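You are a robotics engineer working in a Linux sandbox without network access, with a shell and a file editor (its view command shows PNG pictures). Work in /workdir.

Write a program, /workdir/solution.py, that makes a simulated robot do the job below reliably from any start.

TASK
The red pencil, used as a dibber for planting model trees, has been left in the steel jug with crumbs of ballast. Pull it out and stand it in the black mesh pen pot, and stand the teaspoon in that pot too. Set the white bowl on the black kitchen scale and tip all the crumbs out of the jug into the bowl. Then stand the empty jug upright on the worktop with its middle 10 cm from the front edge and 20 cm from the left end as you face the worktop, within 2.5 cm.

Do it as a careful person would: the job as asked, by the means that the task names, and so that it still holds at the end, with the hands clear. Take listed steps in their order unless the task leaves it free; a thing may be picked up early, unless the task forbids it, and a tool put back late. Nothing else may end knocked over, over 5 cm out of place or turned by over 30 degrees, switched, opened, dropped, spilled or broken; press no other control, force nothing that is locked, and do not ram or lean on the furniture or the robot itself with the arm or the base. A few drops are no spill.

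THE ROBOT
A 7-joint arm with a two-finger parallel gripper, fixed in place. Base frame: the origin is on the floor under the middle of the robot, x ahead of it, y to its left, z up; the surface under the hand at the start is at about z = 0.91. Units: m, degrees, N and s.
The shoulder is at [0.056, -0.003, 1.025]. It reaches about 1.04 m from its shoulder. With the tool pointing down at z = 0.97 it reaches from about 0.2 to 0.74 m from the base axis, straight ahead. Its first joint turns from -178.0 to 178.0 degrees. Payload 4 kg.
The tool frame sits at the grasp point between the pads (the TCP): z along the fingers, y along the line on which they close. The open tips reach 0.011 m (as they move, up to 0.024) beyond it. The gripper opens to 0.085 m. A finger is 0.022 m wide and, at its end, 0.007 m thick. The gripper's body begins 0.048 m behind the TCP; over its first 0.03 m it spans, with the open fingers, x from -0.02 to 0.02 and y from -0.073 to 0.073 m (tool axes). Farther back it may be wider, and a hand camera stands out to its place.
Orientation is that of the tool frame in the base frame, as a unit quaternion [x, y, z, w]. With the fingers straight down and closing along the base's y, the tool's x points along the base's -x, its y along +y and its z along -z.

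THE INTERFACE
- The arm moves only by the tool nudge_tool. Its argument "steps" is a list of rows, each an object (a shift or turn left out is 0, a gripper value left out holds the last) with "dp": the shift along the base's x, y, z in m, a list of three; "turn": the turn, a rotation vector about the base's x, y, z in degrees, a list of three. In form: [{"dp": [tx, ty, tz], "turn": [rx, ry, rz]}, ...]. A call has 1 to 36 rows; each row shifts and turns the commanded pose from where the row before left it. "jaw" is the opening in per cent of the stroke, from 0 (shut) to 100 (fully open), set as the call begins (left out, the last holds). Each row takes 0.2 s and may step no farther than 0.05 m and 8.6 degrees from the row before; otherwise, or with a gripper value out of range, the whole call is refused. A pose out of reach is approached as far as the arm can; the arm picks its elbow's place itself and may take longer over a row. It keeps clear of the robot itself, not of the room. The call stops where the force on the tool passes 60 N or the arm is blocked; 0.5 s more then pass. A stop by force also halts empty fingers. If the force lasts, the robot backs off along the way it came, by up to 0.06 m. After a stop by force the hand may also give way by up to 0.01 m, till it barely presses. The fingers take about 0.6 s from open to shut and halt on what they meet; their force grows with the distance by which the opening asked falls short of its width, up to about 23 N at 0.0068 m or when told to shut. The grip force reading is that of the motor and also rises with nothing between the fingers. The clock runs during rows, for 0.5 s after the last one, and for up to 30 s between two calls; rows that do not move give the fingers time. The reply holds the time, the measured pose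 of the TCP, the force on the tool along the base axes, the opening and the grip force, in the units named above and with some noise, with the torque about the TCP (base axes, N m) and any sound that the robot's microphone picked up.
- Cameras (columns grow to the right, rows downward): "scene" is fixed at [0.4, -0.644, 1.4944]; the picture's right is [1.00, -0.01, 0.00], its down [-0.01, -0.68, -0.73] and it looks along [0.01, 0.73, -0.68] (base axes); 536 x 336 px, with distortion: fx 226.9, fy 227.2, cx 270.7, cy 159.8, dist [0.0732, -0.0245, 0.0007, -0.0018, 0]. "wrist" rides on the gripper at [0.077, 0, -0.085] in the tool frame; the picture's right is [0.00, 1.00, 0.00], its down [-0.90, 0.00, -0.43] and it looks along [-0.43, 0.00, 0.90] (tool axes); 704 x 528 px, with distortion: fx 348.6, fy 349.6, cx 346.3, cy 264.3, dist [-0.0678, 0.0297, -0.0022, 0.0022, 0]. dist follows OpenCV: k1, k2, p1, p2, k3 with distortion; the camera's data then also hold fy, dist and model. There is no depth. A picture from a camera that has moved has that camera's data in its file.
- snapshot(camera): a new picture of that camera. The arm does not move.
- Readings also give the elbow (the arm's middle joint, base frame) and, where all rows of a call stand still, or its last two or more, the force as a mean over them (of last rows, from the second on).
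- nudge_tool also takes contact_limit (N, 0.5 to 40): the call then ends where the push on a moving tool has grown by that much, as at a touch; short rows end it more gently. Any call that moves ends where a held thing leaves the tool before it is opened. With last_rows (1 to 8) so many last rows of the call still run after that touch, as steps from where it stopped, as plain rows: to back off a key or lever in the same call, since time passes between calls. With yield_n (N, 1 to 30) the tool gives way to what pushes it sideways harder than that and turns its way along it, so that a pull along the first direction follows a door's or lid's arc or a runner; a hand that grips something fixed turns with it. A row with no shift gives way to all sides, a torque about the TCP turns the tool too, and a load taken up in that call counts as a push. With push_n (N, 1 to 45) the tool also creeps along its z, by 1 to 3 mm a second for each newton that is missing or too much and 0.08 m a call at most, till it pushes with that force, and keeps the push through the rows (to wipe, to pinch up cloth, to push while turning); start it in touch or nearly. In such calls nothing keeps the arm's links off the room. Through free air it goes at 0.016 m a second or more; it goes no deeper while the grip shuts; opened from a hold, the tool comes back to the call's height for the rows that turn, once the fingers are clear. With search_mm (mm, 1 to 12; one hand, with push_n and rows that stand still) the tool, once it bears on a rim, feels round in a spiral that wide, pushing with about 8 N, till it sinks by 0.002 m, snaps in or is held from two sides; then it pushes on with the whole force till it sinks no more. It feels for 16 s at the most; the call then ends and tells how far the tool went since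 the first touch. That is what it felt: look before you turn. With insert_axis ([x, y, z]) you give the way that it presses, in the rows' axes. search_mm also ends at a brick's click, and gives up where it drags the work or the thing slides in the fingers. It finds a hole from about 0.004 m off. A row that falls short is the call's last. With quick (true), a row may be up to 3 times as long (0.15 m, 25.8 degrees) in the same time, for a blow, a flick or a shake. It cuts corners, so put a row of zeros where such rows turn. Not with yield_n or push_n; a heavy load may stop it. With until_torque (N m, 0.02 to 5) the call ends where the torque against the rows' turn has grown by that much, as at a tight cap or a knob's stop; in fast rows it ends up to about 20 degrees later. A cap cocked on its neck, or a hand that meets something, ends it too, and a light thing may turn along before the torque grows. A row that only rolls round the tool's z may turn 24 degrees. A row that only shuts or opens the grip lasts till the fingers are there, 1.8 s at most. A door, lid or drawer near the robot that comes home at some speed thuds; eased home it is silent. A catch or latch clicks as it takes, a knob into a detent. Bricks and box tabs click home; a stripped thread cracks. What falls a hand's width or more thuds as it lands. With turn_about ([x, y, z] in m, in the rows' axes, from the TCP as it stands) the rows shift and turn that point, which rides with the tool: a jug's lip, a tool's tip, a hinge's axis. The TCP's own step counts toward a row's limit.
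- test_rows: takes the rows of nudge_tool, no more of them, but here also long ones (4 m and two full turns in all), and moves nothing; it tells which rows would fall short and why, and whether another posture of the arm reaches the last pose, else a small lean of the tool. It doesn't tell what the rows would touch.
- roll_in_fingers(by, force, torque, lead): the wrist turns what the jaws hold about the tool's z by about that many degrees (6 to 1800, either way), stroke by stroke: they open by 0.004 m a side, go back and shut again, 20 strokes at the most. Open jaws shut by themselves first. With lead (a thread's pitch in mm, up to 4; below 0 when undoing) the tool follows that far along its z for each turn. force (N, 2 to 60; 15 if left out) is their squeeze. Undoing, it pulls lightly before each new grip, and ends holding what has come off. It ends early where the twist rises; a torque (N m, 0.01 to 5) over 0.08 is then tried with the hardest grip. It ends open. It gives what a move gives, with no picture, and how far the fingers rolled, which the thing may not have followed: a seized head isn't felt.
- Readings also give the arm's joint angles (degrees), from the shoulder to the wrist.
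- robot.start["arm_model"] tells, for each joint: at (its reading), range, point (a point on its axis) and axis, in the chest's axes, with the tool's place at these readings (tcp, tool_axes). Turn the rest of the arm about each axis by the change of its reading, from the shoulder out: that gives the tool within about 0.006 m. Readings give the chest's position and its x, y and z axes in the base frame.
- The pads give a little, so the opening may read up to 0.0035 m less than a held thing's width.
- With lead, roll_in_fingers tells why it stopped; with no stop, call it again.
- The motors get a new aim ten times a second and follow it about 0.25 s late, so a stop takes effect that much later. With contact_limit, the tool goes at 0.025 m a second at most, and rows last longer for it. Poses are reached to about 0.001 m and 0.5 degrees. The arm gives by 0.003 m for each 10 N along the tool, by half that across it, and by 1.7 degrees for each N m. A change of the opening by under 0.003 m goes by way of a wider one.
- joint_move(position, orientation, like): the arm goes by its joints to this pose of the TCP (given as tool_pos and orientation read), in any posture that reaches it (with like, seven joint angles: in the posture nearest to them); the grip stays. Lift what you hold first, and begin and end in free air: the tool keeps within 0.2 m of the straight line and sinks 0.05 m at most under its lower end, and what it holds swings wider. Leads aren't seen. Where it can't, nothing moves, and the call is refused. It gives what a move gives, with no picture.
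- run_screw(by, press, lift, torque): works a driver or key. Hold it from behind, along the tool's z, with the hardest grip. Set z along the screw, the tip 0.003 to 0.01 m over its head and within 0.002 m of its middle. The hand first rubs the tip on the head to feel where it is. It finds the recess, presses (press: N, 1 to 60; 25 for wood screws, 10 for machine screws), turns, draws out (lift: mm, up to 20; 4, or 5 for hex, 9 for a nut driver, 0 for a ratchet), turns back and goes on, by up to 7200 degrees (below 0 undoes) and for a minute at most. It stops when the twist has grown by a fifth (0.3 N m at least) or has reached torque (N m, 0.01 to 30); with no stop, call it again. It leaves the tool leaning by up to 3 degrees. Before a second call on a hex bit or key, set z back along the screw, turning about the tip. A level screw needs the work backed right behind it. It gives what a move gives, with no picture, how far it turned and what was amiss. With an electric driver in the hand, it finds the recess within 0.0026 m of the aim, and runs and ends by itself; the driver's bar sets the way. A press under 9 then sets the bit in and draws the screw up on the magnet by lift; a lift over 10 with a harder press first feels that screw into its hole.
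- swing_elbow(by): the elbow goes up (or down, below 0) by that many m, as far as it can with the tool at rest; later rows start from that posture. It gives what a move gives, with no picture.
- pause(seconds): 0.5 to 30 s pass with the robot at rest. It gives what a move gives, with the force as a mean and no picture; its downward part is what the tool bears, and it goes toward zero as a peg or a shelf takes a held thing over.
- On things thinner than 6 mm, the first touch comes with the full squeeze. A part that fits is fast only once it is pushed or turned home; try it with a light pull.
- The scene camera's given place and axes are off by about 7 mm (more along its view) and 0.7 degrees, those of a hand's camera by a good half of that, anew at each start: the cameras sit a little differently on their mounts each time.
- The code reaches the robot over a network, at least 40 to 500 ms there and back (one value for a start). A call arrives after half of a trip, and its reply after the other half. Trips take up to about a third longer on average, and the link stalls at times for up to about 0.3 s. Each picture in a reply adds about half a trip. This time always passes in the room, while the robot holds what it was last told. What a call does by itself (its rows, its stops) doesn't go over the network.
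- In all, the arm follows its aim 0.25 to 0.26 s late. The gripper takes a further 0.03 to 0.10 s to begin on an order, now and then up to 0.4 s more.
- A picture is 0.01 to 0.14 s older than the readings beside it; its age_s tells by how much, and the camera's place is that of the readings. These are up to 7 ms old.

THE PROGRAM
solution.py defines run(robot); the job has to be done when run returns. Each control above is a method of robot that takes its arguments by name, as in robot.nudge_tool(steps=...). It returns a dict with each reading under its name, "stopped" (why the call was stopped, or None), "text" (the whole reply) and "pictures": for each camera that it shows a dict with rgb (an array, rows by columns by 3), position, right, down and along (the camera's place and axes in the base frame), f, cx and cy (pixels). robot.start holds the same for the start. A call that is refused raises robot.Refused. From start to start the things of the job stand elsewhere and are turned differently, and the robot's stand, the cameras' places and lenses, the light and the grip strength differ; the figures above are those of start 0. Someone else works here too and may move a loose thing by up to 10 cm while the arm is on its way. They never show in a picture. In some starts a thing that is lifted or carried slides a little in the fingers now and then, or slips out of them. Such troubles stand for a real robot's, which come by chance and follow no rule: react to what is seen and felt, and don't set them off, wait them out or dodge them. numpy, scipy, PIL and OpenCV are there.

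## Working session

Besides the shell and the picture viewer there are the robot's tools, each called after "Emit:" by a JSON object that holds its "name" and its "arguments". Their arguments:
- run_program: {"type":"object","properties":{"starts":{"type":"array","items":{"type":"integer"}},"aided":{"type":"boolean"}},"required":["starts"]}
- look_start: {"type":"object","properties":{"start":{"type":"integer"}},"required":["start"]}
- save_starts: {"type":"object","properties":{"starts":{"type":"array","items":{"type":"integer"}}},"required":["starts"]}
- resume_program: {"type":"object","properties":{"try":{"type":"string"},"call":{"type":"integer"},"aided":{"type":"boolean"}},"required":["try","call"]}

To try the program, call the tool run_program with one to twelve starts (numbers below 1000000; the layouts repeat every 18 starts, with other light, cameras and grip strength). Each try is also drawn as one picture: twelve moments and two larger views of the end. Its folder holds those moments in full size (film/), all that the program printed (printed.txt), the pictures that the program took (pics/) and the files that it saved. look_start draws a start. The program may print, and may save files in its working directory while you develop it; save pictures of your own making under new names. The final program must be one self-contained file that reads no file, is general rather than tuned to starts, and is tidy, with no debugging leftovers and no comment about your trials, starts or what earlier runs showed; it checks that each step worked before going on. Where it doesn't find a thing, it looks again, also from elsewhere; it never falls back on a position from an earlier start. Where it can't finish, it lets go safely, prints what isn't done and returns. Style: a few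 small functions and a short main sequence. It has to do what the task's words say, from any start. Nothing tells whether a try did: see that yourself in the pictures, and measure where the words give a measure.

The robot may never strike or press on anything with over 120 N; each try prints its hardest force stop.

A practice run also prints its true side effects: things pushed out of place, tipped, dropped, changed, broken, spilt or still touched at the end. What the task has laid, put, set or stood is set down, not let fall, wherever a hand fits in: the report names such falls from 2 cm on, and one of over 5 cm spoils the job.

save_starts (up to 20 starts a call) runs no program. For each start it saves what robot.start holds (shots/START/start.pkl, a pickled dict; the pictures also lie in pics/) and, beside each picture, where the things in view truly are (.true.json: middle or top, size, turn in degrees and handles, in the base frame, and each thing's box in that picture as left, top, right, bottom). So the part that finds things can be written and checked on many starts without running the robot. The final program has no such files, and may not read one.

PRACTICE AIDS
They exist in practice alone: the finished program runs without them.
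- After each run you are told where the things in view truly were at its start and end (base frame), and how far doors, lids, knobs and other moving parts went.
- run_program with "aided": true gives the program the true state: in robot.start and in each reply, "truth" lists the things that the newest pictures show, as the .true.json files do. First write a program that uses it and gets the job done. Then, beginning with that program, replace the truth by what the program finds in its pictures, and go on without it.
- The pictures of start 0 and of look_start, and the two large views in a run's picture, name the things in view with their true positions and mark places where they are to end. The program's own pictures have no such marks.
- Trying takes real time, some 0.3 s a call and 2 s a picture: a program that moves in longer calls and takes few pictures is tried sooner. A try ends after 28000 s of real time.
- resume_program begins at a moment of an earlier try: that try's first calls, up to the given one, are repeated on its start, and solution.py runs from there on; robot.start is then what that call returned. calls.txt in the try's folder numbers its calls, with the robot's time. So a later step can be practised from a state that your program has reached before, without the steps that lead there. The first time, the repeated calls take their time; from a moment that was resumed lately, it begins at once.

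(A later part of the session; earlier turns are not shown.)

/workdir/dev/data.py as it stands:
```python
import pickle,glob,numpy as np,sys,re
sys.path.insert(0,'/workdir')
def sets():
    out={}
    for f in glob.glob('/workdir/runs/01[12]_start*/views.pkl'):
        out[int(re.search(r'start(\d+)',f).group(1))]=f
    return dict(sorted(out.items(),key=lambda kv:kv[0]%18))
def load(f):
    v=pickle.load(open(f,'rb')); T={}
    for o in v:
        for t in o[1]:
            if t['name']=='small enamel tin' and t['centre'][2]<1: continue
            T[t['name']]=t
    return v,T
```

```bash
cd /workdir && cat parts/3_vision.py parts/4_arm.py
```

```text
# ---------------------------------------------------------------- seeing

def woody(rgb):
    r, g, b = np.moveaxis(rgb, -1, 0)
    return (r > 1.45 * b) & (r < 2.3 * b) & (g > 0.68 * r)


def colours(rgb):
    """Where a picture, in colours relative to the worktop's, shows each kind of surface."""
    r, g, b = np.moveaxis(cv2.GaussianBlur(rgb, None, 0.7) + 0.02, -1, 0)
    grey = np.uint8(np.clip(100 + 800 * np.log((g + 0.1) / (r + 0.1)) + 600 * np.maximum(0.42 - r, 0), 0, 255))
    metal = np.clip((np.float32(grey) - cv2.medianBlur(grey, 121) - 10) / 30, 0, 1)
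    red = (g < 0.68 * r) & (r > 0.15)
    kinds = {'light': g > 0.5, 'dark': g < 0.55, 'pale': (b > 0.9) & (b > 1.25 * r), 'blue': b > 3 * r,
             'steel': (g < 1.1) & ((b > 1.12 * r) | (g < 0.5)), 'metal': metal, 'bare': 1 - metal,
             'red': red, 'not red': ~red}
    return {kind: np.float32(mask) for kind, mask in kinds.items()}


def edges(rgb, faint=0.052):
    """Directions of the edges in brightness and hue, as doubled angles (cos, sin); the length nears 1 at a clear edge."""
    layers = cv2.GaussianBlur(np.dstack([rgb, 7 * np.log((rgb[..., 1] + 0.15) / (rgb[..., 0] + 0.15))]), None, 0.6)
    dx, dy = (cv2.Sobel(layers, cv2.CV_32F, *d) / 8 for d in ((1, 0), (0, 1)))
    xx, yy, xy = (cv2.transform(part, np.ones((1, 4))) for part in (dx * dx, dy * dy, dx * dy))
    strength = np.sqrt(xx + yy) + 1e-6
    return np.dstack([yy - xx, -2 * xy]) / (strength * (strength + faint) + faint ** 2)[..., None]


def plane(middle, reach, step):
    """A level grid of points round a middle."""
    x, y = np.meshgrid(*(np.arange(-r, r, step) for r in reach))
    return np.dstack([x, y, 0 * x]) + middle


class View:
    """A picture of the hand camera. What the hand's balls hide is marked as not clear."""

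    def __init__(self, picture, tool, mount, wood, shape):
        self.lens = np.array([[picture['f'], 0, picture['cx']], [0, picture['fy'], picture['cy']], [0, 0, 1]])
        self.rgb = cv2.undistort(np.float32(picture['rgb'] / wood), self.lens, np.array(picture['dist']))
        self.camera, self.colours, self.edges = tool @ mount, colours(self.rgb), edges(self.rgb)
        self.clear = np.pad(np.ones(np.subtract(self.rgb.shape[:2], 8), np.float32), 4)
        for seen, radius in zip(carried(inv(mount), shape[:, :3]) @ self.lens.T, shape[:, 3]):
            if seen[2] > 1.2 * radius:
                cv2.circle(self.clear, np.int32(seen[:2] / seen[2]), int(picture['f'] * (radius + 0.004) / seen[2]), 0, -1)

    def project(self, points):
        seen = carried(inv(self.camera), points) @ self.lens.T
        return np.float32(seen[..., :2] / np.maximum(seen[..., 2:], 1e-3))

    def sample(self, image, points):
        return cv2.remap(image, self.project(points), None, cv2.INTER_LINEAR)

    def rays(self, pixels):
        return np.column_stack([pixels, np.ones(len(pixels))]) @ (self.camera[:3, :3] @ inv(self.lens)).T


def meet(origin, rays, point=TOP * UP, normal=UP):
    """Where rays meet a plane."""
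    return origin + rays * ((point - origin) @ normal / (rays @ normal))[:, None]


def mount_error(views, wood):
    """The shift and turn of the camera on its mount that makes the grain of the worktop agree between views."""
    step, spread = 0.00125, np.repeat([0.003, 0.3], 3)
    grid = plane(MIDDLE, REACH, step)
    maps = [view.sample(view.rgb, grid) * np.float32(wood) for view in views]
    masks = [cv2.erode(np.uint8(woody(rgb) & (rgb[..., 0] > 70)), np.ones((31, 31))) for rgb in maps]
    grain = [np.uint8(np.clip(128 + 8 * (rgb - cv2.GaussianBlur(rgb, None, 5))[..., 1], 0, 255)) for rgb in maps]
    pairs = []
    for i, j in combinations(range(len(views)), 2):
        marks = cv2.goodFeaturesToTrack(grain[i], 150, 0.05, 12, mask=masks[i] & masks[j], blockSize=15)
        if marks is not None:
            found, ok, _ = cv2.calcOpticalFlowPyrLK(grain[i], grain[j], marks, None, winSize=(31, 31), maxLevel=2)
            spots = (grid[0, 0] + step * pixels[ok > 0] @ np.eye(2, 3) for pixels in (marks, found))
            pairs.append([(views[k].camera, carried(inv(views[k].camera), its)) for k, its in zip((i, j), spots)])

    def misfit(six):
        def landed(camera, rays):
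            camera = camera @ motion(six * spread)
            return meet(camera[:3, 3], rays @ camera[:3, :3].T)[:, :2].ravel()
        return np.concatenate([(landed(*a) - landed(*b)) / 0.0003 for a, b in pairs] + [six])

    return motion(least_squares(misfit, np.zeros(6), loss='cauchy').x * spread)


def pooled(views, points, values, unseen=0.0):
    """For each point, the mean of its values over the views that show it."""
    clear = np.array([view.sample(view.clear, points) for view in views])
    return ((clear * values).sum(0) + 0.2 * unseen) / (clear.sum(0) + 0.2)


def share(views, points, kind):
    return pooled(views, points, [view.sample(view.colours[kind], points) for view in views], 0.5)


def match(thing, views, poses, blur=0.7):
    """How well each pose explains the views, from 0 to 1."""
    points, ahead = carried(poses, thing.points), carried(poses, thing.points + 0.001 * thing.tangents)
    fits = []
    for view in views:
        along = view.project(ahead) - view.project(points)
        angle = 2 * np.arctan2(along[..., 1], along[..., 0])
        edge = view.sample(cv2.GaussianBlur(view.edges, None, blur), points)
        fits.append(edge[..., 0] * np.cos(angle) + edge[..., 1] * np.sin(angle))
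    shares = [share(views, carried(poses, spots), kind).mean(1) for kind, spots in thing.spots.items()]
    return pooled(views, points, fits).mean(1) * np.prod(shares, 0)


def refine(thing, views, pose, spread=None, pivot=np.eye(4)):
    """The best score and pose near a guess, by ever finer random shifts and turns of a frame on the thing."""
    if spread is None:
        spread = [0.004, 0.004, 0.004, 0, 3, 3] if slants(pose) else [0.004, 0.004, 0, 0, 0, 5 * (len(thing.yaws) > 1)]
    rng = np.random.default_rng(0)
    for size in 0.6 ** np.arange(7):
        steps = rng.normal(size=(120, 6)) * np.linspace(0, size, 120)[:, None] * spread
        poses = pose @ pivot @ motion(steps) @ inv(pivot)
        scores = match(thing, views, poses, 0.6 + 1.5 * size)
        pose = poses[scores.argmax()]
    return scores.max(), pose


def standing(thing, views, middle, reach):
    """Upright poses round a middle at which the thing fits a map made from the views."""
    level, step = np.median(thing.points[:, 2]), 0.002
    grid = plane(middle + level * UP, reach, step)
    field = np.array([edges(view.sample(view.rgb, grid), 0.087) for view in views])
    field = [cv2.GaussianBlur(pooled(views, grid, field[..., i]), None, 1) for i in (0, 1)]
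    spots = [(share(views, grid, kind), its) for kind, its in thing.spots.items() if abs(its[:, 2] - level).max() < 0.02]
    flat, maps = abs(thing.points[:, 2] - level) < 0.02, []

    def mean_under(image, points, weights=1):
        cells = np.int32(np.round(carried(upright([0, 0, 0], yaw), points)[:, 1::-1] / step))
        kernel = np.zeros(2 * abs(cells).max(0) + 1)
        np.add.at(kernel, tuple((cells + abs(cells).max(0)).T), weights / len(cells))
        return cv2.filter2D(image, -1, kernel)

    for yaw in thing.yaws:
        angle = 2 * np.radians(bearing(thing.tangents[flat].T) + yaw)
        fit = sum(mean_under(part, thing.points[flat], wave(angle)) for part, wave in zip(field, (np.cos, np.sin)))
        maps.append(fit * np.prod([mean_under(*spot) for spot in spots], 0))
    best, turn = np.max(maps, 0), np.take(thing.yaws, np.argmax(maps, 0))
    peaks = best == cv2.dilate(best, np.ones((5, 5)))
    return motion(np.column_stack([grid[peaks] - level * UP, np.outer(turn[peaks], UP)])[np.argsort(-best[peaks])[:200]])


def red_strokes(view):
    """The rays to the two ends of each long, thin red patch in a view."""
    _, labels, stats, _ = cv2.connectedComponentsWithStats(np.uint8(view.colours['red'] * view.clear))
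    for label in np.flatnonzero(stats[1:, 4] > 50) + 1:
        pixels = np.float32(np.argwhere(labels == label)[:, ::-1])
        along, middle = cv2.fitLine(pixels, cv2.DIST_WELSCH, 0, 0.01, 0.01).reshape(2, 2)
        spans = (pixels - middle) @ along
        if np.ptp(spans) ** 2 > 4 * len(pixels):
            yield view.rays(middle + np.outer([spans.min(), spans.max()], along))


def pencils(views):
    """Poses of a pencil, lying or slanting, that line up with red strokes; x points to its lower end."""
    strokes = [(view.camera[:3, 3], rays) for view in views for rays in red_strokes(view)]
    poses = []
    for eye, rays in strokes:
        ends = meet(eye, rays, (TOP + 0.004) * UP)
        options = [ends, ends[::-1]]
        for other, its in strokes:
            if norm(other - eye) > 0.02:
                ends = meet(eye, rays, other, np.cross(*its))
                options += [ends[np.argsort(-ends[:, 2])]] * bool(TOP + 0.018 < ends[:, 2].max() < TOP + 0.2)
        for high, low in options:
            if low[2] > TOP - 0.01 and 0.04 < norm(high - low) < 0.18:
                across = np.cross(UP, low - high)
                poses.append(frame(high + 0.068 * unit(low - high), np.cross(low - high, across), across))
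    return np.reshape(poses, (-1, 4, 4))


def search(thing, views, allowed, middle=MIDDLE, reach=REACH):
    """The best score and pose of a thing among the allowed places. A pencil is taken to lie flat if in doubt."""
    poses = pencils(views) if thing is PENCIL else standing(thing, views, middle, reach)
    poses = poses[allowed(poses)]
    groups = [its for its in (poses[slants(poses)], poses[~slants(poses)]) if len(its)]
    found = [refine(thing, views, its[i]) for its in groups for i in np.argsort(-match(thing, views, its, 2))[:3]]
    return max(found, key=lambda one: one[0] * (0.75 if slants(one[1]) else 1), default=(0, None))


# ---------------------------------------------------------------- moving

def ball_joint(turns):
    """Z-Y-Z angles that change smoothly along a path."""
    first = np.unwrap(np.arctan2(turns[:, 1, 2], turns[:, 0, 2]), period=np.pi)
    rest = Rot.from_euler('Z', -first[:, None]).as_matrix() @ turns
    last = np.unwrap(np.arctan2(rest[:, 1, 0], rest[:, 1, 1]))
    return np.degrees(np.column_stack([first, np.arctan2(rest[:, 0, 2], rest[:, 2, 2]), last]))


Way = namedtuple('Way', 'cost keys grip posture')


class Arm:
    """Plans and makes moves. The load is a held thing and the tool's pose on it; safe is a pose to back off to."""

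    def __init__(self, robot, room):
        self.robot, self.room, self.reading, self.load = robot, room, robot.start, ()
        self.safe, self.rng = None, np.random.default_rng(0)
        model = robot.start['arm_model']
        points = np.array(model['point'] + [model['tcp']])
        self.shoulder = np.array(robot.start['chest position']) + [*points[0, :2], points[1, 2]]
        self.bones = norm(np.diff(points[1::2], axis=0), axis=1)
        self.limits = np.array(model['range']).T

    @property
    def pose(self):
        return motion([*self.reading['tool_pos'], *Rot.from_quat(self.reading['orientation']).as_rotvec(degrees=True)])

    @property
    def joints(self):
        return np.array(self.reading['joint angles'])

    @property
    def gap(self):
        return self.reading['finger_gap']

    @property
    def shape(self):
        return hand(self.gap, *self.load)

    def forward(self, joints):
        """The elbow's places and the tool's poses."""
        upper = Rot.from_euler('ZYZ', joints[:, :3] * [1, 1, -1], degrees=True)
        fore = upper * Rot.from_euler('Y', joints[:, 3:4], degrees=True)
        tool = fore * Rot.from_euler('ZYZ', joints[:, 4:] * [-1, 1, -1] + [0, 0, 180], degrees=True)
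        elbows = self.shoulder + self.bones[0] * upper.apply(UP)
        places = elbows + self.bones[1] * fore.apply(UP) + self.bones[2] * tool.apply(UP)
        return elbows, motion(np.hstack([places, tool.as_rotvec(degrees=True)]))

    def inverse(self, path):
        """Joint paths for a tool path, with the elbow on top or to either side and the wrist bent either way."""
        a, b, c = self.bones
        reach = path[:, :3, 3] - c * path[:, :3, 2] - self.shoulder
        span = norm(reach, axis=1)
        bend = np.arccos(np.clip((span ** 2 - a * a - b * b) / (2 * a * b), -1, 1))
        lean = np.arccos(reach[:, 2] / span) - np.arctan2(b * np.sin(bend), a + b * np.cos(bend))
        if bend.min() < 0.25 or lean.min() < -0.15:
            return
        for swivel in (0, -30, 30):
            upper = Rot.from_rotvec(unit(reach) * swivel, degrees=True) * Rot.from_euler('ZY', np.column_stack([np.radians(bearing(reach.T)), lean]))
            wrist = (upper * Rot.from_euler('Y', bend[:, None])).inv().as_matrix() @ path[:, :3, :3]
            shoulder = ball_joint(upper.as_matrix())
            if abs(shoulder[0, 2]) > 90:
                shoulder = shoulder * [1, -1, 1] + [180, 0, 180]
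            joints = np.column_stack([shoulder, np.degrees(bend), ball_joint(wrist)]) * [1, 1, -1, 1, -1, 1, -1]
            for either in (joints + [0, 0, 0, 0, 0, 0, 180], joints * [1, 1, 1, 1, 1, -1, 1] + [0, 0, 0, 0, 180, 0, 0]):
                yield either - 360 * np.round(either.mean(0) / 360)

    def forearm_clearance(self, elbows, poses):
        wrists = poses[:, :3, 3] - self.bones[2] * poses[:, :3, 2]
        return np.minimum(self.room.clearance(np.linspace(elbows, wrists, 6, axis=1), 0.055), 2 * elbows[:, 0] + 0.1)

    def rate(self, keys, shape, ignore):
        """The cost of a straight path through key poses, and the posture to begin it in."""
        path, best = through(keys), (np.inf, None)
        free = self.room.clearance(carried(path, shape[:, :3]), shape[:, 3], ignore).min()
        for joints in self.inverse(path) if free > 0 else ():
            spare = max(np.minimum(joints - self.limits[0], self.limits[1] - joints).min() - 4, 1e-3)
            cost = 3 / spare + 0.006 / free + abs(joints[0] - self.joints).max() / 400 + abs(joints[0, 2]) / 300
            if len(path) > 1:
                cost += 6 / (abs(joints[:, 5]).min() + 2) + abs(np.diff(joints, axis=0)).max() / 40
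            if cost < min(best[0], 20):
                cost += 0.006 / max(self.forearm_clearance(*self.forward(joints)).min(), 1e-6)
                best = (cost, joints[0]) if cost < best[0] else best
        return best

    def ranked(self, options, shape=None, ignore=(), count=6):
        """The best workable ways among options of (cost, key poses, grip), the best first."""
        shape, ways = self.shape if shape is None else shape, []
        for cost, keys, grip in sorted(options, key=lambda option: option[0]):
            if len(ways) >= count and ways[count - 1].cost < cost + 0.6:
                break
            strain, posture = self.rate(keys, shape, ignore)
            if strain < 20:
                insort(ways, Way(cost + strain, keys, grip, posture), key=lambda way: way.cost)
        return ways

    def route(self, goal):
        """Postures on a path to a goal posture that keeps clear of everything and keeps a vessel low and level."""
        start, shape, vessel = self.joints, self.shape, bool(self.load) and self.load[0] in (JUG, BOWL)
        via = middle = (start + goal) / 2
        parts = np.linspace(0, 1, 40)[:, None]
        for size in (1, 0.6, 0.3):
            vias = via + self.rng.normal(size=(100, 7)) * np.linspace(0, size, 100)[:, None] * [15, 20, 10, 25, 40, 40, 40]
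            vias = np.clip(vias, *(self.limits + [[8], [-8]]))[:, None]
            paths = start + (goal - start) * parts + (vias - middle) * (1 - abs(2 * parts - 1))
            elbows, poses = self.forward(paths.reshape(-1, 7))
            gaps = np.minimum(self.room.clearance(carried(poses, shape[:, :3]), shape[:, 3]),
                              self.forearm_clearance(elbows, poses) + 0.02).reshape(100, -1)
            ends = np.minimum(gaps[:, :1] + 0.15 * parts.T, gaps[:, -1:] + 0.15 * (1 - parts.T))
            costs = 200 * (np.minimum(ends, 0.03 if vessel else 0.08) - gaps).max(1) + 200 * np.maximum(0.015 - gaps, 0).max(1)
            costs += norm(np.diff(paths, axis=1), axis=2).sum(1) / 200
            if vessel:
                held = (poses @ inv(self.load[1])).reshape(100, -1, 4, 4)
                costs += 15 * held[..., 2, 3].max(1) + 10 * (1 - held[..., 2, 2].min(1))
            via, gap = vias[costs.argmin(), 0], gaps[costs.argmin()]
        if gap.min() < min(gap[0], gap[-1], 0.004) - 0.002:
            return []
        legs = [(start, via), (via, goal)] if abs(via - middle).max() > 1 else [(start, goal)]
        return np.vstack([np.linspace(a, b, int(abs(b - a).max() / 70) + 2)[1:] for a, b in legs])

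    def start_on(self, ways):
        """Goes to the first pose of the best way that the arm can get to, and returns that way."""
        self.safe = None
        for way in ways[:6]:
            stops = self.route(way.posture)
            if len(stops):
                with suppress(self.robot.Refused):
                    for posture, pose in zip(stops, [*self.forward(stops)[1][:-1], way.keys[0]]):
                        self.note(self.robot.joint_move(position=pose[:3, 3].tolist(), like=posture.tolist(),
                                                        orientation=Rot.from_matrix(pose[:3, :3]).as_quat().tolist()))
                    self.safe = way.keys[0]
                    return way
        raise Setback('the arm finds no way there')

    def note(self, reading, touch=False):
        """Takes in the reply to a move and tells whether it ended at a touch."""
        self.reading, stop = reading, reading['stopped']
        if self.load and self.gap < 0.0015:
            thing, grip = self.load
            self.room.poses[thing], self.load = upright([*(self.pose @ inv(grip))[:2, 3], TOP], 0), ()
            raise Setback(f'the {thing.name} slipped out of the fingers')
        if stop and not touch:
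            raise Setback(stop)
        return bool(stop)

    def follow(self, *keys, step=0.03, angle=7.0, **options):
        """Moves along straight lines through key poses and tells whether a touch ended the move."""
        path = through([self.pose, *keys], step, angle)
        turns = Rot.from_matrix(path[1:, :3, :3] @ np.swapaxes(path[:-1, :3, :3], 1, 2)).as_rotvec(degrees=True)
        rows = [{'dp': dp.tolist(), 'turn': turn.tolist()} for dp, turn in zip(np.diff(path[:, :3, 3], axis=0), turns)]
        for first in range(0, len(rows), 36):
            if self.note(self.robot.nudge_tool(steps=rows[first:first + 36], **options), 'contact_limit' in options):
                return True
        return False

    def touch_down(self, goal, beyond, force=2.5):
        """Lowers the tool gently to a touch near a pose, or a little beyond it. Returns how far above it that was."""
        if not self.follow(shifted(goal, 0.006 * UP), step=0.005, contact_limit=4):
            self.follow(shifted(goal, -beyond * UP), step=0.001, contact_limit=force)
        return (self.pose - goal)[2, 3]

    def jaw(self, gap):
        self.load = ()
        self.note(self.robot.nudge_tool(steps=[{}] * 2, jaw=100 * gap / OPEN), touch=True)
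```

```bash
cd /workdir && cat parts/5_eye.py parts/6_plans.py
```

```text
# ---------------------------------------------------------------- looking

def camera_pose(picture):
    return frame(picture['position'], picture['along'], picture['down'])


class Eye:
    """Takes pictures with the hand camera and keeps the room's poses up to date."""

    def __init__(self, arm):
        self.arm, self.room, self.views = arm, arm.room, []
        picture = arm.robot.start['pictures']['wrist']
        self.mount = self.nominal = inv(arm.pose) @ camera_pose(picture)
        rgb = np.float32(picture['rgb'][::3, ::3])
        self.wood = np.median(rgb[woody(rgb) & (rgb[..., 0] > 70)], 0)
        self.first = View(picture, arm.pose, self.mount, self.wood, arm.shape)

    def snap(self, shape=None):
        self.arm.note(self.arm.robot.pause(seconds=0.5))
        picture = self.arm.robot.snapshot(camera='wrist')['pictures']['wrist']
        tool = camera_pose(picture) @ inv(self.nominal)
        tool[:3, 3] = self.arm.pose[:3, 3]
        return View(picture, tool, self.mount, self.wood, self.arm.shape if shape is None else shape)

    def look(self, point, distance, earlier=(), facing=None):
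        """Takes a picture of a point from above, from another place than the earlier views."""
        options = []
        for toward, tilt, roll in product(bearing(point) + np.array([0, -60, 60]), (0, 15, 30, 45), range(0, 360, 45)):
            sight = slant(toward, tilt)
            camera = frame(point - distance * sight, sight, -heading(roll)) @ motion([0, 0, 0, -10, 0, 0])
            nearest = min([norm(view.camera[:3, 3] - camera[:3, 3]) for view in earlier] + [0.12])
            askew = 0 if facing is None else abs(heading(roll) @ heading(facing + 90))
            options.append((tilt / 30 - 15 * nearest + askew, [camera @ inv(self.mount)], None))
        self.arm.start_on(self.arm.ranked(options))
        return self.snap()

    def sweep(self, across):
        """Pictures along the whole worktop, with the hand kept above whatever may stand on it."""
        self.room.poses[UNKNOWN], views = np.eye(4), []
        for y in np.linspace(0.42, -0.55, 5):
            with suppress(Setback):
                views.append(self.look(np.array([across, y, TOP]), 0.42, facing=90))
        del self.room.poses[UNKNOWN]
        return views

    def survey(self):
        """Calibrates the camera and finds all things, sweeping a second time if any is missing."""
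        self.arm.jaw(0)
        views = [self.first, *self.sweep(0.52)]
        error = mount_error(views, self.wood)
        self.mount = self.mount @ error
        for view in views:
            view.camera = view.camera @ error
        if not all([self.find(thing, views) for thing in THINGS]):
            views += self.sweep(0.62)
            for thing in THINGS:
                self.find(thing, views)

    def possible(self, thing, poses):
        """Which poses are on the worktop and not taken by something else."""
        places, fine = poses[:, :3, 3], np.ones(len(poses), bool)
        for other, pose in self.room.poses.items():
            if other is CORNER and thing is not CORNER:
                fine &= (places[:, 0] > pose[0, 3]) & (places[:, 1] < pose[1, 3])
            elif thing is CORNER and other is not CORNER:
                fine &= (places[:, 0] < pose[0, 3]) & (places[:, 1] > pose[1, 3])
            elif other is not thing and thing is not PENCIL and len(other.tubes):
                fine &= (other.distance(carried(inv(pose), places)) > 0) & (apart(poses, pose) > 0.04) | (places[:, 2] > TOP + 0.01)
        return fine

    def find(self, thing, views, *area):
        score, pose = search(thing, views, lambda poses: self.possible(thing, poses), *area)
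        if score > thing.sure:
            self.room.poses[thing] = pose
        return score > thing.sure

    def locate(self, thing):
        """Looks for a thing where it was last seen, from several sides if need be, and then all over the worktop."""
        for again in (False, True):
            if again or thing not in self.room.poses:
                self.find(thing, self.sweep(0.62 if again else 0.52))
            self.views = []
            while thing in self.room.poses and len(self.views) < 3:
                place = self.room.poses[thing][:3, 3]
                self.views.append(self.look(place + np.median(thing.points[:, 2]) * UP, 0.27, self.views))
                if len(self.views) > (thing is PENCIL) and self.find(thing, self.views, place, (0.2, 0.2)):
                    return self.room.poses[thing]
        raise Setback(f'the {thing.name} was not found')

    def track(self, thing):
        """Checks from where the hand is that a thing is still in its place, and returns its pose as now seen."""
        view, pose = self.snap(), self.room.poses[thing]
        visible = view.sample(view.clear, carried(pose, thing.points)[None]).mean()
        if visible > 0.3:
            pose = refine(thing, [view] + self.views * bool(slants(pose)), pose)[1]
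            if match(thing, [view], pose[None])[0] < 0.6 * thing.sure * visible:
                raise Setback(f'the {thing.name} is no longer where it was')
            self.room.poses[thing] = pose
        return pose

    def check_load(self):
        """Measures how the held thing has turned and slid between the pads."""
        thing, grip = self.arm.load
        views, pose = [self.snap(hand(self.arm.gap))], self.arm.pose @ inv(grip)
        pads = grip @ upright(0.7 * TIP * UP * (thing in (PENCIL, SPOON)), 0)
        swung = pose @ pads @ motion(np.outer(np.arange(-35, 36), [0, 0, 0, 0, 1, 0])) @ inv(pads)
        guess = swung[match(thing, views, swung, 3).argmax()]
        score, seen = refine(thing, views, guess, [0.003, 0.0007, 0.003, 0, 3, 0], pads)
        if score > 1.3 * match(thing, views, pose[None])[0] + 0.06:
            self.arm.load = thing, inv(seen) @ self.arm.pose


# ---------------------------------------------------------------- ways to take, put and pour

def pinches(thing, pose):
    """Grips on a pencil or spoon, the camera on the side of the end that is to go down.

    Each comes with its cost and the stance of the hand before it shuts, which may be rolled or skewed.
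    """
    flat, rolled = [(0, skew) for skew in (0, 8, -8, 16, -16)], [(15, 0), (-15, 0)]
    if thing is SPOON:
        stations = [(1, -0.042, 0, flat), (-1, 0.01, 1, flat + rolled)]
    else:
        twists = [(0, 0), *rolled, (30, 0), (-30, 0)] if slants(pose) else flat
        stations = [(end, -end * x, 12 * abs(x - 0.055), twists) for end in (1, -1) for x in (0.068, 0.055, 0.042, 0.028)]
    for end, x, cost, twists in stations:
        for angle, (roll, skew) in product(range(45, 100, 10), twists):
            sunk = 0.009 if slants(pose) else pose[2, 3] - TOP - 0.0007 - 0.0003 * abs(roll)
            grip = frame([x, 0, 0], slant(90 - 90 * end, 90 - angle), [0, -end, 0])
            grip = shifted(grip, (0.011 * abs(grip[2, 0]) - sunk) * UP - TIP * grip[:3, 2])
            axis = np.array([x, 0, 0.012 * (thing is SPOON)])
            stance = motion([*axis, roll, 0, skew]) @ shifted(grip, -axis)
            yield cost + abs(angle - 55) / 50 + abs(roll) / (100 if slants(pose) else 15) + abs(skew) / 12, grip, stance


def rim_grips(thing, pose):
    for side, roll in product(range(0, 360, 20), (1, -1)):
        grip = frame(0.067 * heading(side) + 0.054 * UP, slant(side + 180, 22), roll * slant(side, 68))
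        yield 0, grip, grip


def neck_grips(thing, pose):
    for toward, tilt in product((-145, -130, -50, -35, 0, 35, 45, 55, 130, 145, 180), (42, 50, 58)):
        grip = frame(0.102 * UP, slant(toward, tilt), -heading(toward + 90))
        yield abs(tilt - 54) / 20, grip, grip


def takes(pose, grips):
    """Paths down to a grip and up again with the thing, which is first drawn out if it slants."""
    for (cost, grip, stance), rise in product(grips, (0.08, 0.03)):
        tool = pose @ stance
        near = shifted(tool, 0.045 * unit(UP - tool[:3, 2]))
        drawn = shifted(tool, 0.035 * pose[2, 0] * pose[:3, 0] + (0.01 + 0.08 * abs(pose[2, 0])) * UP)
        yield cost + 8 * (0.08 - rise), [shifted(near, rise * UP), near, tool, drawn, shifted(drawn, 0.03 * UP)], grip


def into_pot(room, thing, grip):
    """Paths that lower the end beside the camera into the pot, the thing leaning a little away from the hand."""
    end = np.sign(grip[0, 0])
    foot = thing.body[np.argmax(end * thing.body[:, 0]), :3]
    pot = room.poses[POT][:3, 3]
    spots = [(0, 0, 14), (-0.015, 0, 22)]
    if thing is SPOON:
        spots += [(0.016, 0, 5), (0, 0.015, 10), (0, -0.015, 10)]
    for toward, (ahead, aside, lean), short in product(range(0, 360, 20), spots, (0, 0.012)):
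        place = pot + ahead * heading(toward) + aside * heading(toward + 90) + (0.008 + short) * UP
        pose = frame(place, -slant(toward, 90 - lean), -end * heading(toward + 90))
        tool = shifted(pose, -pose[:3, :3] @ foot) @ grip
        crowding = heading(toward) @ unit(room.poses[JUG][:3, 3] - pot)
        yield 0.4 * crowding + 20 * np.hypot(ahead, aside) + 80 * short, [shifted(tool, (0.125 - short) * UP), tool], grip


def onto(place, grip, middle=np.zeros(3)):
    """Paths that stand a thing with its middle on a place."""
    for yaw in range(0, 360, 20):
        tool = upright(place, yaw) @ upright(-middle, 0) @ grip
        yield 0, [shifted(tool, 0.04 * UP), tool], grip


def aside(tool, grip):
    """Paths that set a thing down on the worktop, the nearer the better."""
    for place in plane(MIDDLE + 0.008 * UP, (0.22, 0.5), 0.06).reshape(-1, 3):
        for _, keys, _ in onto(place, grip):
            yield 10 * apart(keys[0], tool), keys, grip


def pours(room, grip):
    """Paths that tip the jug over its rim, which comes down toward the bowl as the jug's foot swings clear."""
    bowl = room.poses[BOWL][:3, 3] + 0.068 * UP
    for toward, turn in product(range(0, 360, 20), range(-90, 91, 30)):
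        side = bearing(grip[:3, 2]) + turn
        lip = 0.039 * heading(side) + 0.115 * UP
        keys = []
        for tilt in (20, 45, 70, 95, 120, 150):
            spot = bowl - 0.015 * heading(toward) + (0.022 + max(0, 0.125 * np.cos(np.radians(tilt - 8)))) * UP
            pose = upright(spot, toward - side) @ upright(-lip, 0)
            keys.append(turned(pose, heading(toward + 90), tilt, spot) @ grip)
        yield 0, keys, grip
```

```bash
cd /workdir && cat parts/7_steps.py dev/debug.py dev/shots.py dev/plan.py
```

```text
# ---------------------------------------------------------------- the steps

def best_takes(arm, thing, grips, gap, uses):
    """Ways to take a thing, ranked together with the best way for each later use of that grip."""
    pose, ways = arm.room.poses[thing], []
    for way in arm.ranked(takes(pose, grips(thing, pose)), hand(gap), [thing], 30):
        if len(ways) < 4 and not any(np.allclose(way.grip, other.grip) for other in ways):
            later = [arm.ranked(use(way.grip), hand(gap, thing, way.grip), [thing], 1) for use in uses]
            if all(later):
                ways.append(way._replace(cost=way.cost + sum(its[0].cost for its in later)))
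    return sorted(ways, key=lambda way: way.cost)


def take(eye, thing, grips, gap, *uses):
    """Finds a thing, follows it on the way down, grips it and lifts it."""
    arm, pose = eye.arm, eye.locate(thing)
    ways = best_takes(arm, thing, grips, gap, uses)
    arm.jaw(gap)
    way = arm.start_on(ways)
    arm.follow(eye.track(thing) @ inv(pose) @ way.keys[1], step=0.02)
    down, drawn, lifted = eye.track(thing) @ inv(pose) @ way.keys[2:]
    if thing in (PENCIL, SPOON) and not slants(pose):
        short = arm.touch_down(down, 0.004)
        arm.follow(shifted(down, (short + 0.0005) * UP))
    else:
        short = arm.follow(down, step=0.005, contact_limit=4) and (arm.pose - down)[2, 3]
    if short > 0.004:
        raise Setback(f'the fingers did not get round the {thing.name}')
    arm.jaw(0)
    if arm.gap < (0.07 if thing is JUG else 0.0015):
        arm.jaw(gap)
        raise Setback(f'the fingers missed the {thing.name}')
    arm.load = thing, way.grip
    del eye.room.poses[thing]
    arm.follow(drawn, lifted, step=0.01)
    eye.check_load()


def line_up(eye, target, use):
    """Goes to the start of a way to use the load, and again until neither the load nor the target has shifted."""
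    arm = eye.arm
    for _ in range(4):
        (thing, grip), pose = arm.load, eye.room.poses[target]
        way = arm.start_on(arm.ranked(use(grip)))
        eye.check_load()
        try:
            if apart(eye.track(target), pose) < 0.004 and arm.load[1] is grip:
                return way
        except Setback:
            eye.locate(target)
    raise Setback(f'the {thing.name} could not be lined up with the {target.name}')


def let_go(eye):
    """Opens the fingers and draws the hand back."""
    arm, (thing, grip) = eye.arm, eye.arm.load
    eye.room.poses[thing] = arm.pose @ inv(grip)
    arm.jaw(min(arm.gap + 0.02, OPEN))
    back = shifted(arm.pose, 0.05 * unit(0.5 * UP - arm.pose[:3, 2]))
    arm.safe = shifted(back, 0.03 * UP)
    arm.follow(back, arm.safe, step=0.015)


def set_down(eye, way, floor=TOP):
    """Lowers the load till it touches, and lets go."""
    thing = eye.arm.load[0]
    if eye.arm.touch_down(way.keys[-1], 0.02) > 0.015:
        raise Setback(f'something is in the way under the {thing.name}')
    let_go(eye)
    pose = eye.room.poses[thing]
    eye.room.poses[thing] = upright([*pose[:2, 3], floor], bearing(pose[:3, 0]))


def stand_in_pot(eye, thing):
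    def use(grip):
        return into_pot(eye.room, thing, grip)

    take(eye, thing, pinches, 0.022, use)
    eye.locate(POT)
    way = line_up(eye, POT, use)
    if eye.arm.touch_down(way.keys[-1], 0.008, 1.5) > 0.015:
        raise Setback(f'the {thing.name} did not go down into the pot')
    eye.track(POT)
    let_go(eye)
    eye.views = []
    for _ in range(2):
        eye.views.append(eye.look(eye.room.poses[POT][:3, 3] + 0.1 * UP, 0.27, eye.views))
    if thing is PENCIL:
        eye.find(PENCIL, eye.views)


def bowl_onto_scale(eye):
    def pan():
        return carried(eye.room.poses[SCALE], [PAN])[0]

    def use(grip):
        return onto(pan() + 0.003 * UP, grip)

    take(eye, BOWL, rim_grips, 0.035, use)
    eye.locate(SCALE)
    set_down(eye, line_up(eye, SCALE, use), pan()[2])
    if norm(eye.locate(BOWL)[:3, 3] - pan()) > 0.015:
        raise Setback('the bowl is not on the middle of the scale')


def jug_place(room):
    return carried(room.poses[CORNER], [[0.1, -0.2, 0]])[0]


def onto_jug_place(room, grip):
    return onto(jug_place(room) + 0.002 * UP, grip, JUG_MIDDLE)


def crumbs_into_bowl(eye):
    arm, pour = eye.arm, partial(pours, eye.room)
    take(eye, JUG, neck_grips, OPEN, pour, partial(onto_jug_place, eye.room))
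    way = line_up(eye, BOWL, pour)
    arm.follow(*way.keys[1:4], step=0.02, angle=5)
    arm.follow(*way.keys[4:], step=0.01, angle=1.5)
    eye.snap()
    eye.snap()
    arm.follow(*way.keys[-2::-1], step=0.02, angle=5)
    eye.snap()


def jug_onto_place(eye):
    use = partial(onto_jug_place, eye.room)
    if not eye.arm.load:
        take(eye, JUG, neck_grips, OPEN, use)
    set_down(eye, line_up(eye, CORNER, use))
    if norm(carried(eye.locate(JUG), [JUG_MIDDLE])[0] - jug_place(eye.room)) > 0.01:
        raise Setback('the jug is not on its place')


def recover(eye):
    """Backs off and sets down whatever the hand holds."""
    arm = eye.arm
    with suppress(Setback):
        if arm.safe is not None:
            arm.follow(arm.safe, step=0.015)
        if arm.load:
            set_down(eye, arm.start_on(arm.ranked(aside(arm.pose, arm.load[1]))))


def attempt(eye, step):
    for _ in range(4):
        try:
            step(eye)
            return True
        except Setback as setback:
            print(f'Setback: {setback}.')
            recover(eye)
    return False


STEPS = [('find the things', Eye.survey),
         ('stand the pencil in the pen pot', partial(stand_in_pot, thing=PENCIL)),
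         ('stand the teaspoon in the pen pot', partial(stand_in_pot, thing=SPOON)),
         ('set the bowl on the scale', bowl_onto_scale),
         ('tip the crumbs into the bowl', crumbs_into_bowl),
         ('stand the jug on its place', jug_onto_place)]


def run(robot):
    eye = Eye(Arm(robot, Room(robot.start['pictures']['scene']['position'])))
    for done, (_, step) in enumerate(STEPS):
        if not attempt(eye, step):
            print('Not done:', '; '.join(name for name, _ in STEPS[done:]))
            return
    print('All done.')


# ---- development only
import time, pickle, traceback
NAMES={'jug':'ballast jug','pen pot':'pen pot','bowl':'mixing bowl','scale':'kitchen scale','teaspoon':'teaspoon','tins':'small enamel tin','pencil':'pencil'}
class Dev: truth={}; n=0; log=[]; arm=None; shots=[]
def say(*a): Dev.log.append(' '.join(str(x) for x in a))
def fmt(v,k=1e3): return '['+' '.join(f'{x*k:.0f}' if abs(x*k)>=10 else f'{x*k:.1f}' for x in np.ravel(v))+']'
def off(thing,pose):
    t=Dev.truth.get(NAMES.get(thing.name))
    if t is None or pose is None: return ''
    mid={'jug':[0.021,0,0.058],'pen pot':[0,0,0.049],'bowl':[0,0,0.034],'scale':[0,0,0.009],'teaspoon':[0,0,0.007],'tins':[0,0,0.108]}.get(thing.name,[0,0,0])
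    e=carried(pose,[mid])[0]-t['centre']
    return f"err{fmt(e)} yaw {bearing(pose[:3,0]):.0f}/{t['yaw']:.0f} slope {np.degrees(np.arcsin(abs(pose[2,0]))):.0f} tilt {np.degrees(np.arccos(np.clip(pose[2,2],-1,1))):.0f}/{t.get('tilt')} z{t['foot_top_z']}"
class Spy:
    def __init__(s,r): s.r=r; s.start=r.start; s.Refused=r.Refused
    def __getattr__(s,name):
        def call(**k):
            try: out=getattr(s.r,name)(**k)
            except s.r.Refused as e: Dev.n+=1; say('   REFUSED',name,str(e)[:150]); raise
            Dev.n+=1
            if name=='snapshot':
                Dev.truth={t['name']:t for t in out.get('truth') or [] if not(t['name']=='small enamel tin' and t['centre'][2]<1)}; Dev.pic=out['pictures']['wrist']
            elif out['stopped'] or 'out of reach' in out['text']: say('   stop',Dev.n,name,out['stopped'] or out['text'][:200],'F',fmt(out['ft_force'],1))
            return out
        return call
def wrap(owner,name,after):
    get=(lambda:owner[name]) if isinstance(owner,dict) else (lambda:getattr(owner,name)); f=get()
    def g(*a,**k):
        t=time.time(); r=f(*a,**k); after(r,time.time()-t,*a,**k); return r
    owner.__setitem__(name,g) if isinstance(owner,dict) else setattr(owner,name,g)
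tl=lambda k:f"{bearing(k[:3,2]):.0f}/{np.degrees(np.arccos(-k[2,2])):.0f}"
G=globals()
wrap(G,'search',lambda r,dt,th,v,*a:say(f' search {th.name} n{len(v)} {r[0]:.2f}',fmt(r[1][:3,3]) if r[1] is not None else '',off(th,r[1])))
wrap(G,'mount_error',lambda r,dt,*a:say('mount',fmt(r[:3,3]),fmt(Rot.from_matrix(r[:3,:3]).as_rotvec(degrees=True),1)))
wrap(Arm,'start_on',lambda r,dt,arm,ways:say(f' go #{Dev.n} t{arm.reading["t"]:.0f} n{len(ways)} c{r.cost:.1f}',fmt(arm.pose[:3,3]),tl(arm.pose),fmt(arm.joints,1)))
wrap(Arm,'touch_down',lambda r,dt,arm,*a:say(f' touch #{Dev.n} {r*1e3:.1f}',fmt(arm.reading['ft_force'],1),fmt(arm.joints,1)))
wrap(Arm,'jaw',lambda r,dt,arm,g:say(f' jaw #{Dev.n} {g} -> {arm.gap*1e3:.1f}'))
def _snap(r,dt,eye,*a):
    if eye.arm.load and not a: th,g=eye.arm.load; say(f'  held #{Dev.n} {th.name} gap {eye.arm.gap*1e3:.1f}',off(th,eye.arm.pose@inv(g)))
    Dev.view=r; Dev.shots.append(dict(n=Dev.n,pic={k:(cv2.imencode('.png',v)[1] if k=='rgb' else v) for k,v in Dev.pic.items()},tool=r.camera@inv(eye.mount),mount=eye.mount,wood=eye.wood,gap=eye.arm.gap,truth=Dev.truth,load=eye.arm.load and (eye.arm.load[0].name,eye.arm.load[1]),poses={t.name:p for t,p in eye.room.poses.items()},moment=eye.arm.reading['moment'],force=eye.arm.reading.get('mean force')))
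wrap(Eye,'snap',_snap)
wrap(Eye,'track',lambda r,dt,eye,th:say(f' track #{Dev.n} {th.name} {match(th,[Dev.view],r[None])[0]:.2f} vis {Dev.view.sample(Dev.view.clear,carried(r,th.points)[None]).mean():.2f}',off(th,r)))
def _load(r,dt,eye):
    th,g=eye.arm.load; p=eye.arm.pose@inv(g); say(f' load #{Dev.n} {th.name} {match(th,[Dev.view],p[None])[0]:.2f} gap {eye.arm.gap*1e3:.1f} grip {fmt(g[:3,3])} {tl(g)}',off(th,p))
wrap(Eye,'check_load',_load)
_init=Setback.__init__
def _sb(self,*a): say('SETBACK',Dev.n,*a); _init(self,*a)
Setback.__init__=_sb
_run=run
def run(robot):
    t=time.time()
    try: _run(Spy(robot))
    except Setback: pass
    except Exception: print(traceback.format_exc()[-500:])
    open('log.txt','w').write('\n'.join(Dev.log)+'\n'); pickle.dump(Dev.shots,open('shots.pkl','wb'))
    print(f'calls {Dev.n} real {time.time()-t:.0f}s cpu {time.process_time():.0f}s', )
import sys,pickle,glob
for f in ('1_geometry','2_things','3_vision'): exec(open(f'/workdir/parts/{f}.py').read())
np.set_printoptions(precision=1,suppress=True,linewidth=200)
BY={t.name:t for t in THINGS}
def shots(run):
    d=sorted(glob.glob(f'/workdir/runs/{run}*'))[0]; return {s['n']:s for s in pickle.load(open(d+'/shots.pkl','rb'))}
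def view(s,masked=True):
    pic=dict(s['pic']); pic['rgb']=cv2.imdecode(pic['rgb'],1)
    return View(pic,s['tool'],s['mount'],s['wood'],hand(s['gap'],*((BY[s['load'][0]],s['load'][1]) if s['load'] and masked else ())))
def show(v,items=(),mask=False,text=''):
    im=np.uint8(np.clip(v.rgb*[165,126,90],0,255))[...,::-1].copy()
    if mask: im[v.clear<0.5]+=np.uint8([40,0,0])
    for i,pts in enumerate(items):
        for p in v.project(pts): 
            if abs(p).max()<2000: cv2.circle(im,np.int32(p*16),20,[(0,255,0),(255,255,0),(255,0,255)][min(i,2)],-1,cv2.LINE_AA,4)
    cv2.putText(im,text,(5,22),0,0.8,(0,255,255),2); return im
def sheet(ims,cols=3,scale=0.7,out='/tmp/a.png'):
    ims=[cv2.resize(i,None,fx=scale,fy=scale,interpolation=cv2.INTER_AREA) for i in ims]
    while len(ims)%cols: ims.append(np.zeros_like(ims[0]))
    cv2.imwrite(out,np.vstack([np.hstack(ims[i:i+cols]) for i in range(0,len(ims),cols)]))
if __name__=='__main__':
    S=shots(sys.argv[1]); ims=[]
    for n in map(int,sys.argv[2:]):
        s=S[min(S,key=lambda k:abs(k-n))]; it=[np.vstack([carried(p,BY[k].points) for k,p in s['poses'].items()]+[np.zeros((1,3))])]
        if s['load']: it.append(carried(s['tool']@inv(s['load'][1]),BY[s['load'][0]].points))
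        ims.append(show(view(s),it,text=str(s['n'])))
    sheet(ims,3 if len(ims)!=4 else 2,0.7)
import sys,pickle,time; sys.path.insert(0,'/workdir')
for f in ('1_geometry','2_things','4_arm','6_plans'): exec(open(f'/workdir/parts/{f}.py').read())
from data import sets,load
np.set_printoptions(precision=0,suppress=True,linewidth=200)
class Fake: pass
def world(s):
    r=Fake(); r.start=pickle.load(open(f'/workdir/shots/{s}/start.pkl','rb'))
    T=load([f for k,f in sets().items() if k%18==s][0])[1]
    room=Room(np.array([-1,0,2.])); P=room.poses
    at=lambda n:np.array([*T[n]['centre'][:2],TOP])
    sc=at('kitchen scale'); P[SCALE]=upright(sc,0); P[CORNER]=upright(sc+[-0.219,0.55,0],0); P[BOX]=upright(sc+[0.27,-0.1,0],90); P[GLASS]=upright(sc+[0.087,-0.5,0],0)
    P[TINS]=upright(sc+[0.022,0.398,0],0); P[POT]=upright(at('pen pot'),0); P[BOWL]=upright(at('mixing bowl'),0)
    P[JUG]=upright(at('ballast jug')-0.021*heading(-40),-40); P[SPOON]=upright(at('teaspoon'),T['teaspoon']['yaw'])
    t=T['pencil']; sl=np.degrees(np.arcsin((t['foot_top_z'][1]-t['foot_top_z'][0]-0.006)/0.172)); P[PENCIL]=upright(t['centre'],t['yaw'])@motion([0,0,0,0,sl*(sl>3),0])@motion([0.005,0,0,0,0,0])
    arm=Arm(r,room); arm.reading=dict(arm.reading,**{'joint angles':[0,15,0,80,0,70,0]})
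    return arm,room
def best_take(arm,thing,grips,gap,later,n=8):
    pose=arm.room.poses[thing]
    ways=arm.ranked(takes(pose,grips(thing,pose)),hand(gap),[thing]); out=[]; seen=[]
    for w in ways:
        if any(np.allclose(w.grip,g) for g in seen): continue
        seen.append(w.grip)
        nxt=[arm.ranked(f(w[2]),hand(g,thing,w[2]),[thing]+ig) for f,g,ig in later]
        if all(nxt): out.append((w[0]+sum(x[0][0] for x in nxt),w,[x[0] for x in nxt],[len(x) for x in nxt]))
        if len(out)>=n: break
    return len(ways),min(out,key=lambda o:o[0]) if out else None
def desc(arm,thing,gap,res):
    n,b=res
    if b is None: return f'{thing.name[:3]} n{n} NONE'
    c,w,nx,cnt=b; g=w[2]; path=through(w[1]); sh=hand(gap); fr=arm.room.clearance(carried(path,sh[:,:3]),sh[:,3],[thing]).min()
    tl=lambda k:f"{bearing(k[:3,2]):.0f}/{np.degrees(np.arccos(-k[2,2])):.0f}"
    ex=lambda x:(f" turn{(bearing((inv(x.keys[0]@inv(g))[:3,:3]@-UP))-bearing(g[:3,2])+180)%360-180:.0f}" if len(x.keys)>2 else '')
    return f"{thing.name[:3]} n{n} c{w[0]:.1f} f{fr*1e3:.0f} x{carried(g,[TIP*UP])[0,0]*1e3:.0f} g{tl(g)} t{tl(w[1][1])} r{(w[1][0]-w[1][1])[2,3]*100:.0f} > "+' '.join(f"n{k} c{x[0]:.1f} {tl(x[1][-1])}{ex(x)}" for x,k in zip(nx,cnt))
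def one(s):
    arm,room=world(s); P=room.poses; o=[]; t=time.time()
    for th in (PENCIL,SPOON):
        res=best_take(arm,th,pinches,0.022,[(lambda g:into_pot(room,th,g),0.022,[])],3); o.append(desc(arm,th,0.022,res))
        if res[1]:
            w=res[1][2][0]; Q=w[1][-1]@inv(w[2]); e=np.sign(w[2][0,0]); P[th]=turned(Q,Q[:3,1]*-e,7,carried(Q,[[e*0.08,0,0]])[0])
        else: del P[th]
    pan=carried(P[SCALE],[PAN])[0]
    res=best_take(arm,BOWL,rim_grips,0.035,[(lambda g:onto(pan,g),0.035,[SCALE])],3); o.append(desc(arm,BOWL,0.035,res)); P[BOWL]=upright(pan,0)
    goal=carried(P[CORNER],[[0.1,-0.2,0.002]])[0]
    res=best_take(arm,JUG,neck_grips,0.085,[(lambda g:pours(room,g),0.08,[]),(lambda g:onto(goal,g,np.array([0.01,0,0])),0.085,[])],4); o.append(desc(arm,JUG,0.085,res))
    return f'{s:2d} '+' | '.join(o[:2])+'\n     '+o[3]+(' BOWL NONE' if 'NONE' in o[2] else '')+f'  {time.time()-t:.0f}s'
if __name__=='__main__':
    from multiprocessing import Pool
    with Pool(2) as p: print('\n'.join(p.map(one,[int(a) for a in sys.argv[1:]] or range(18))))
```

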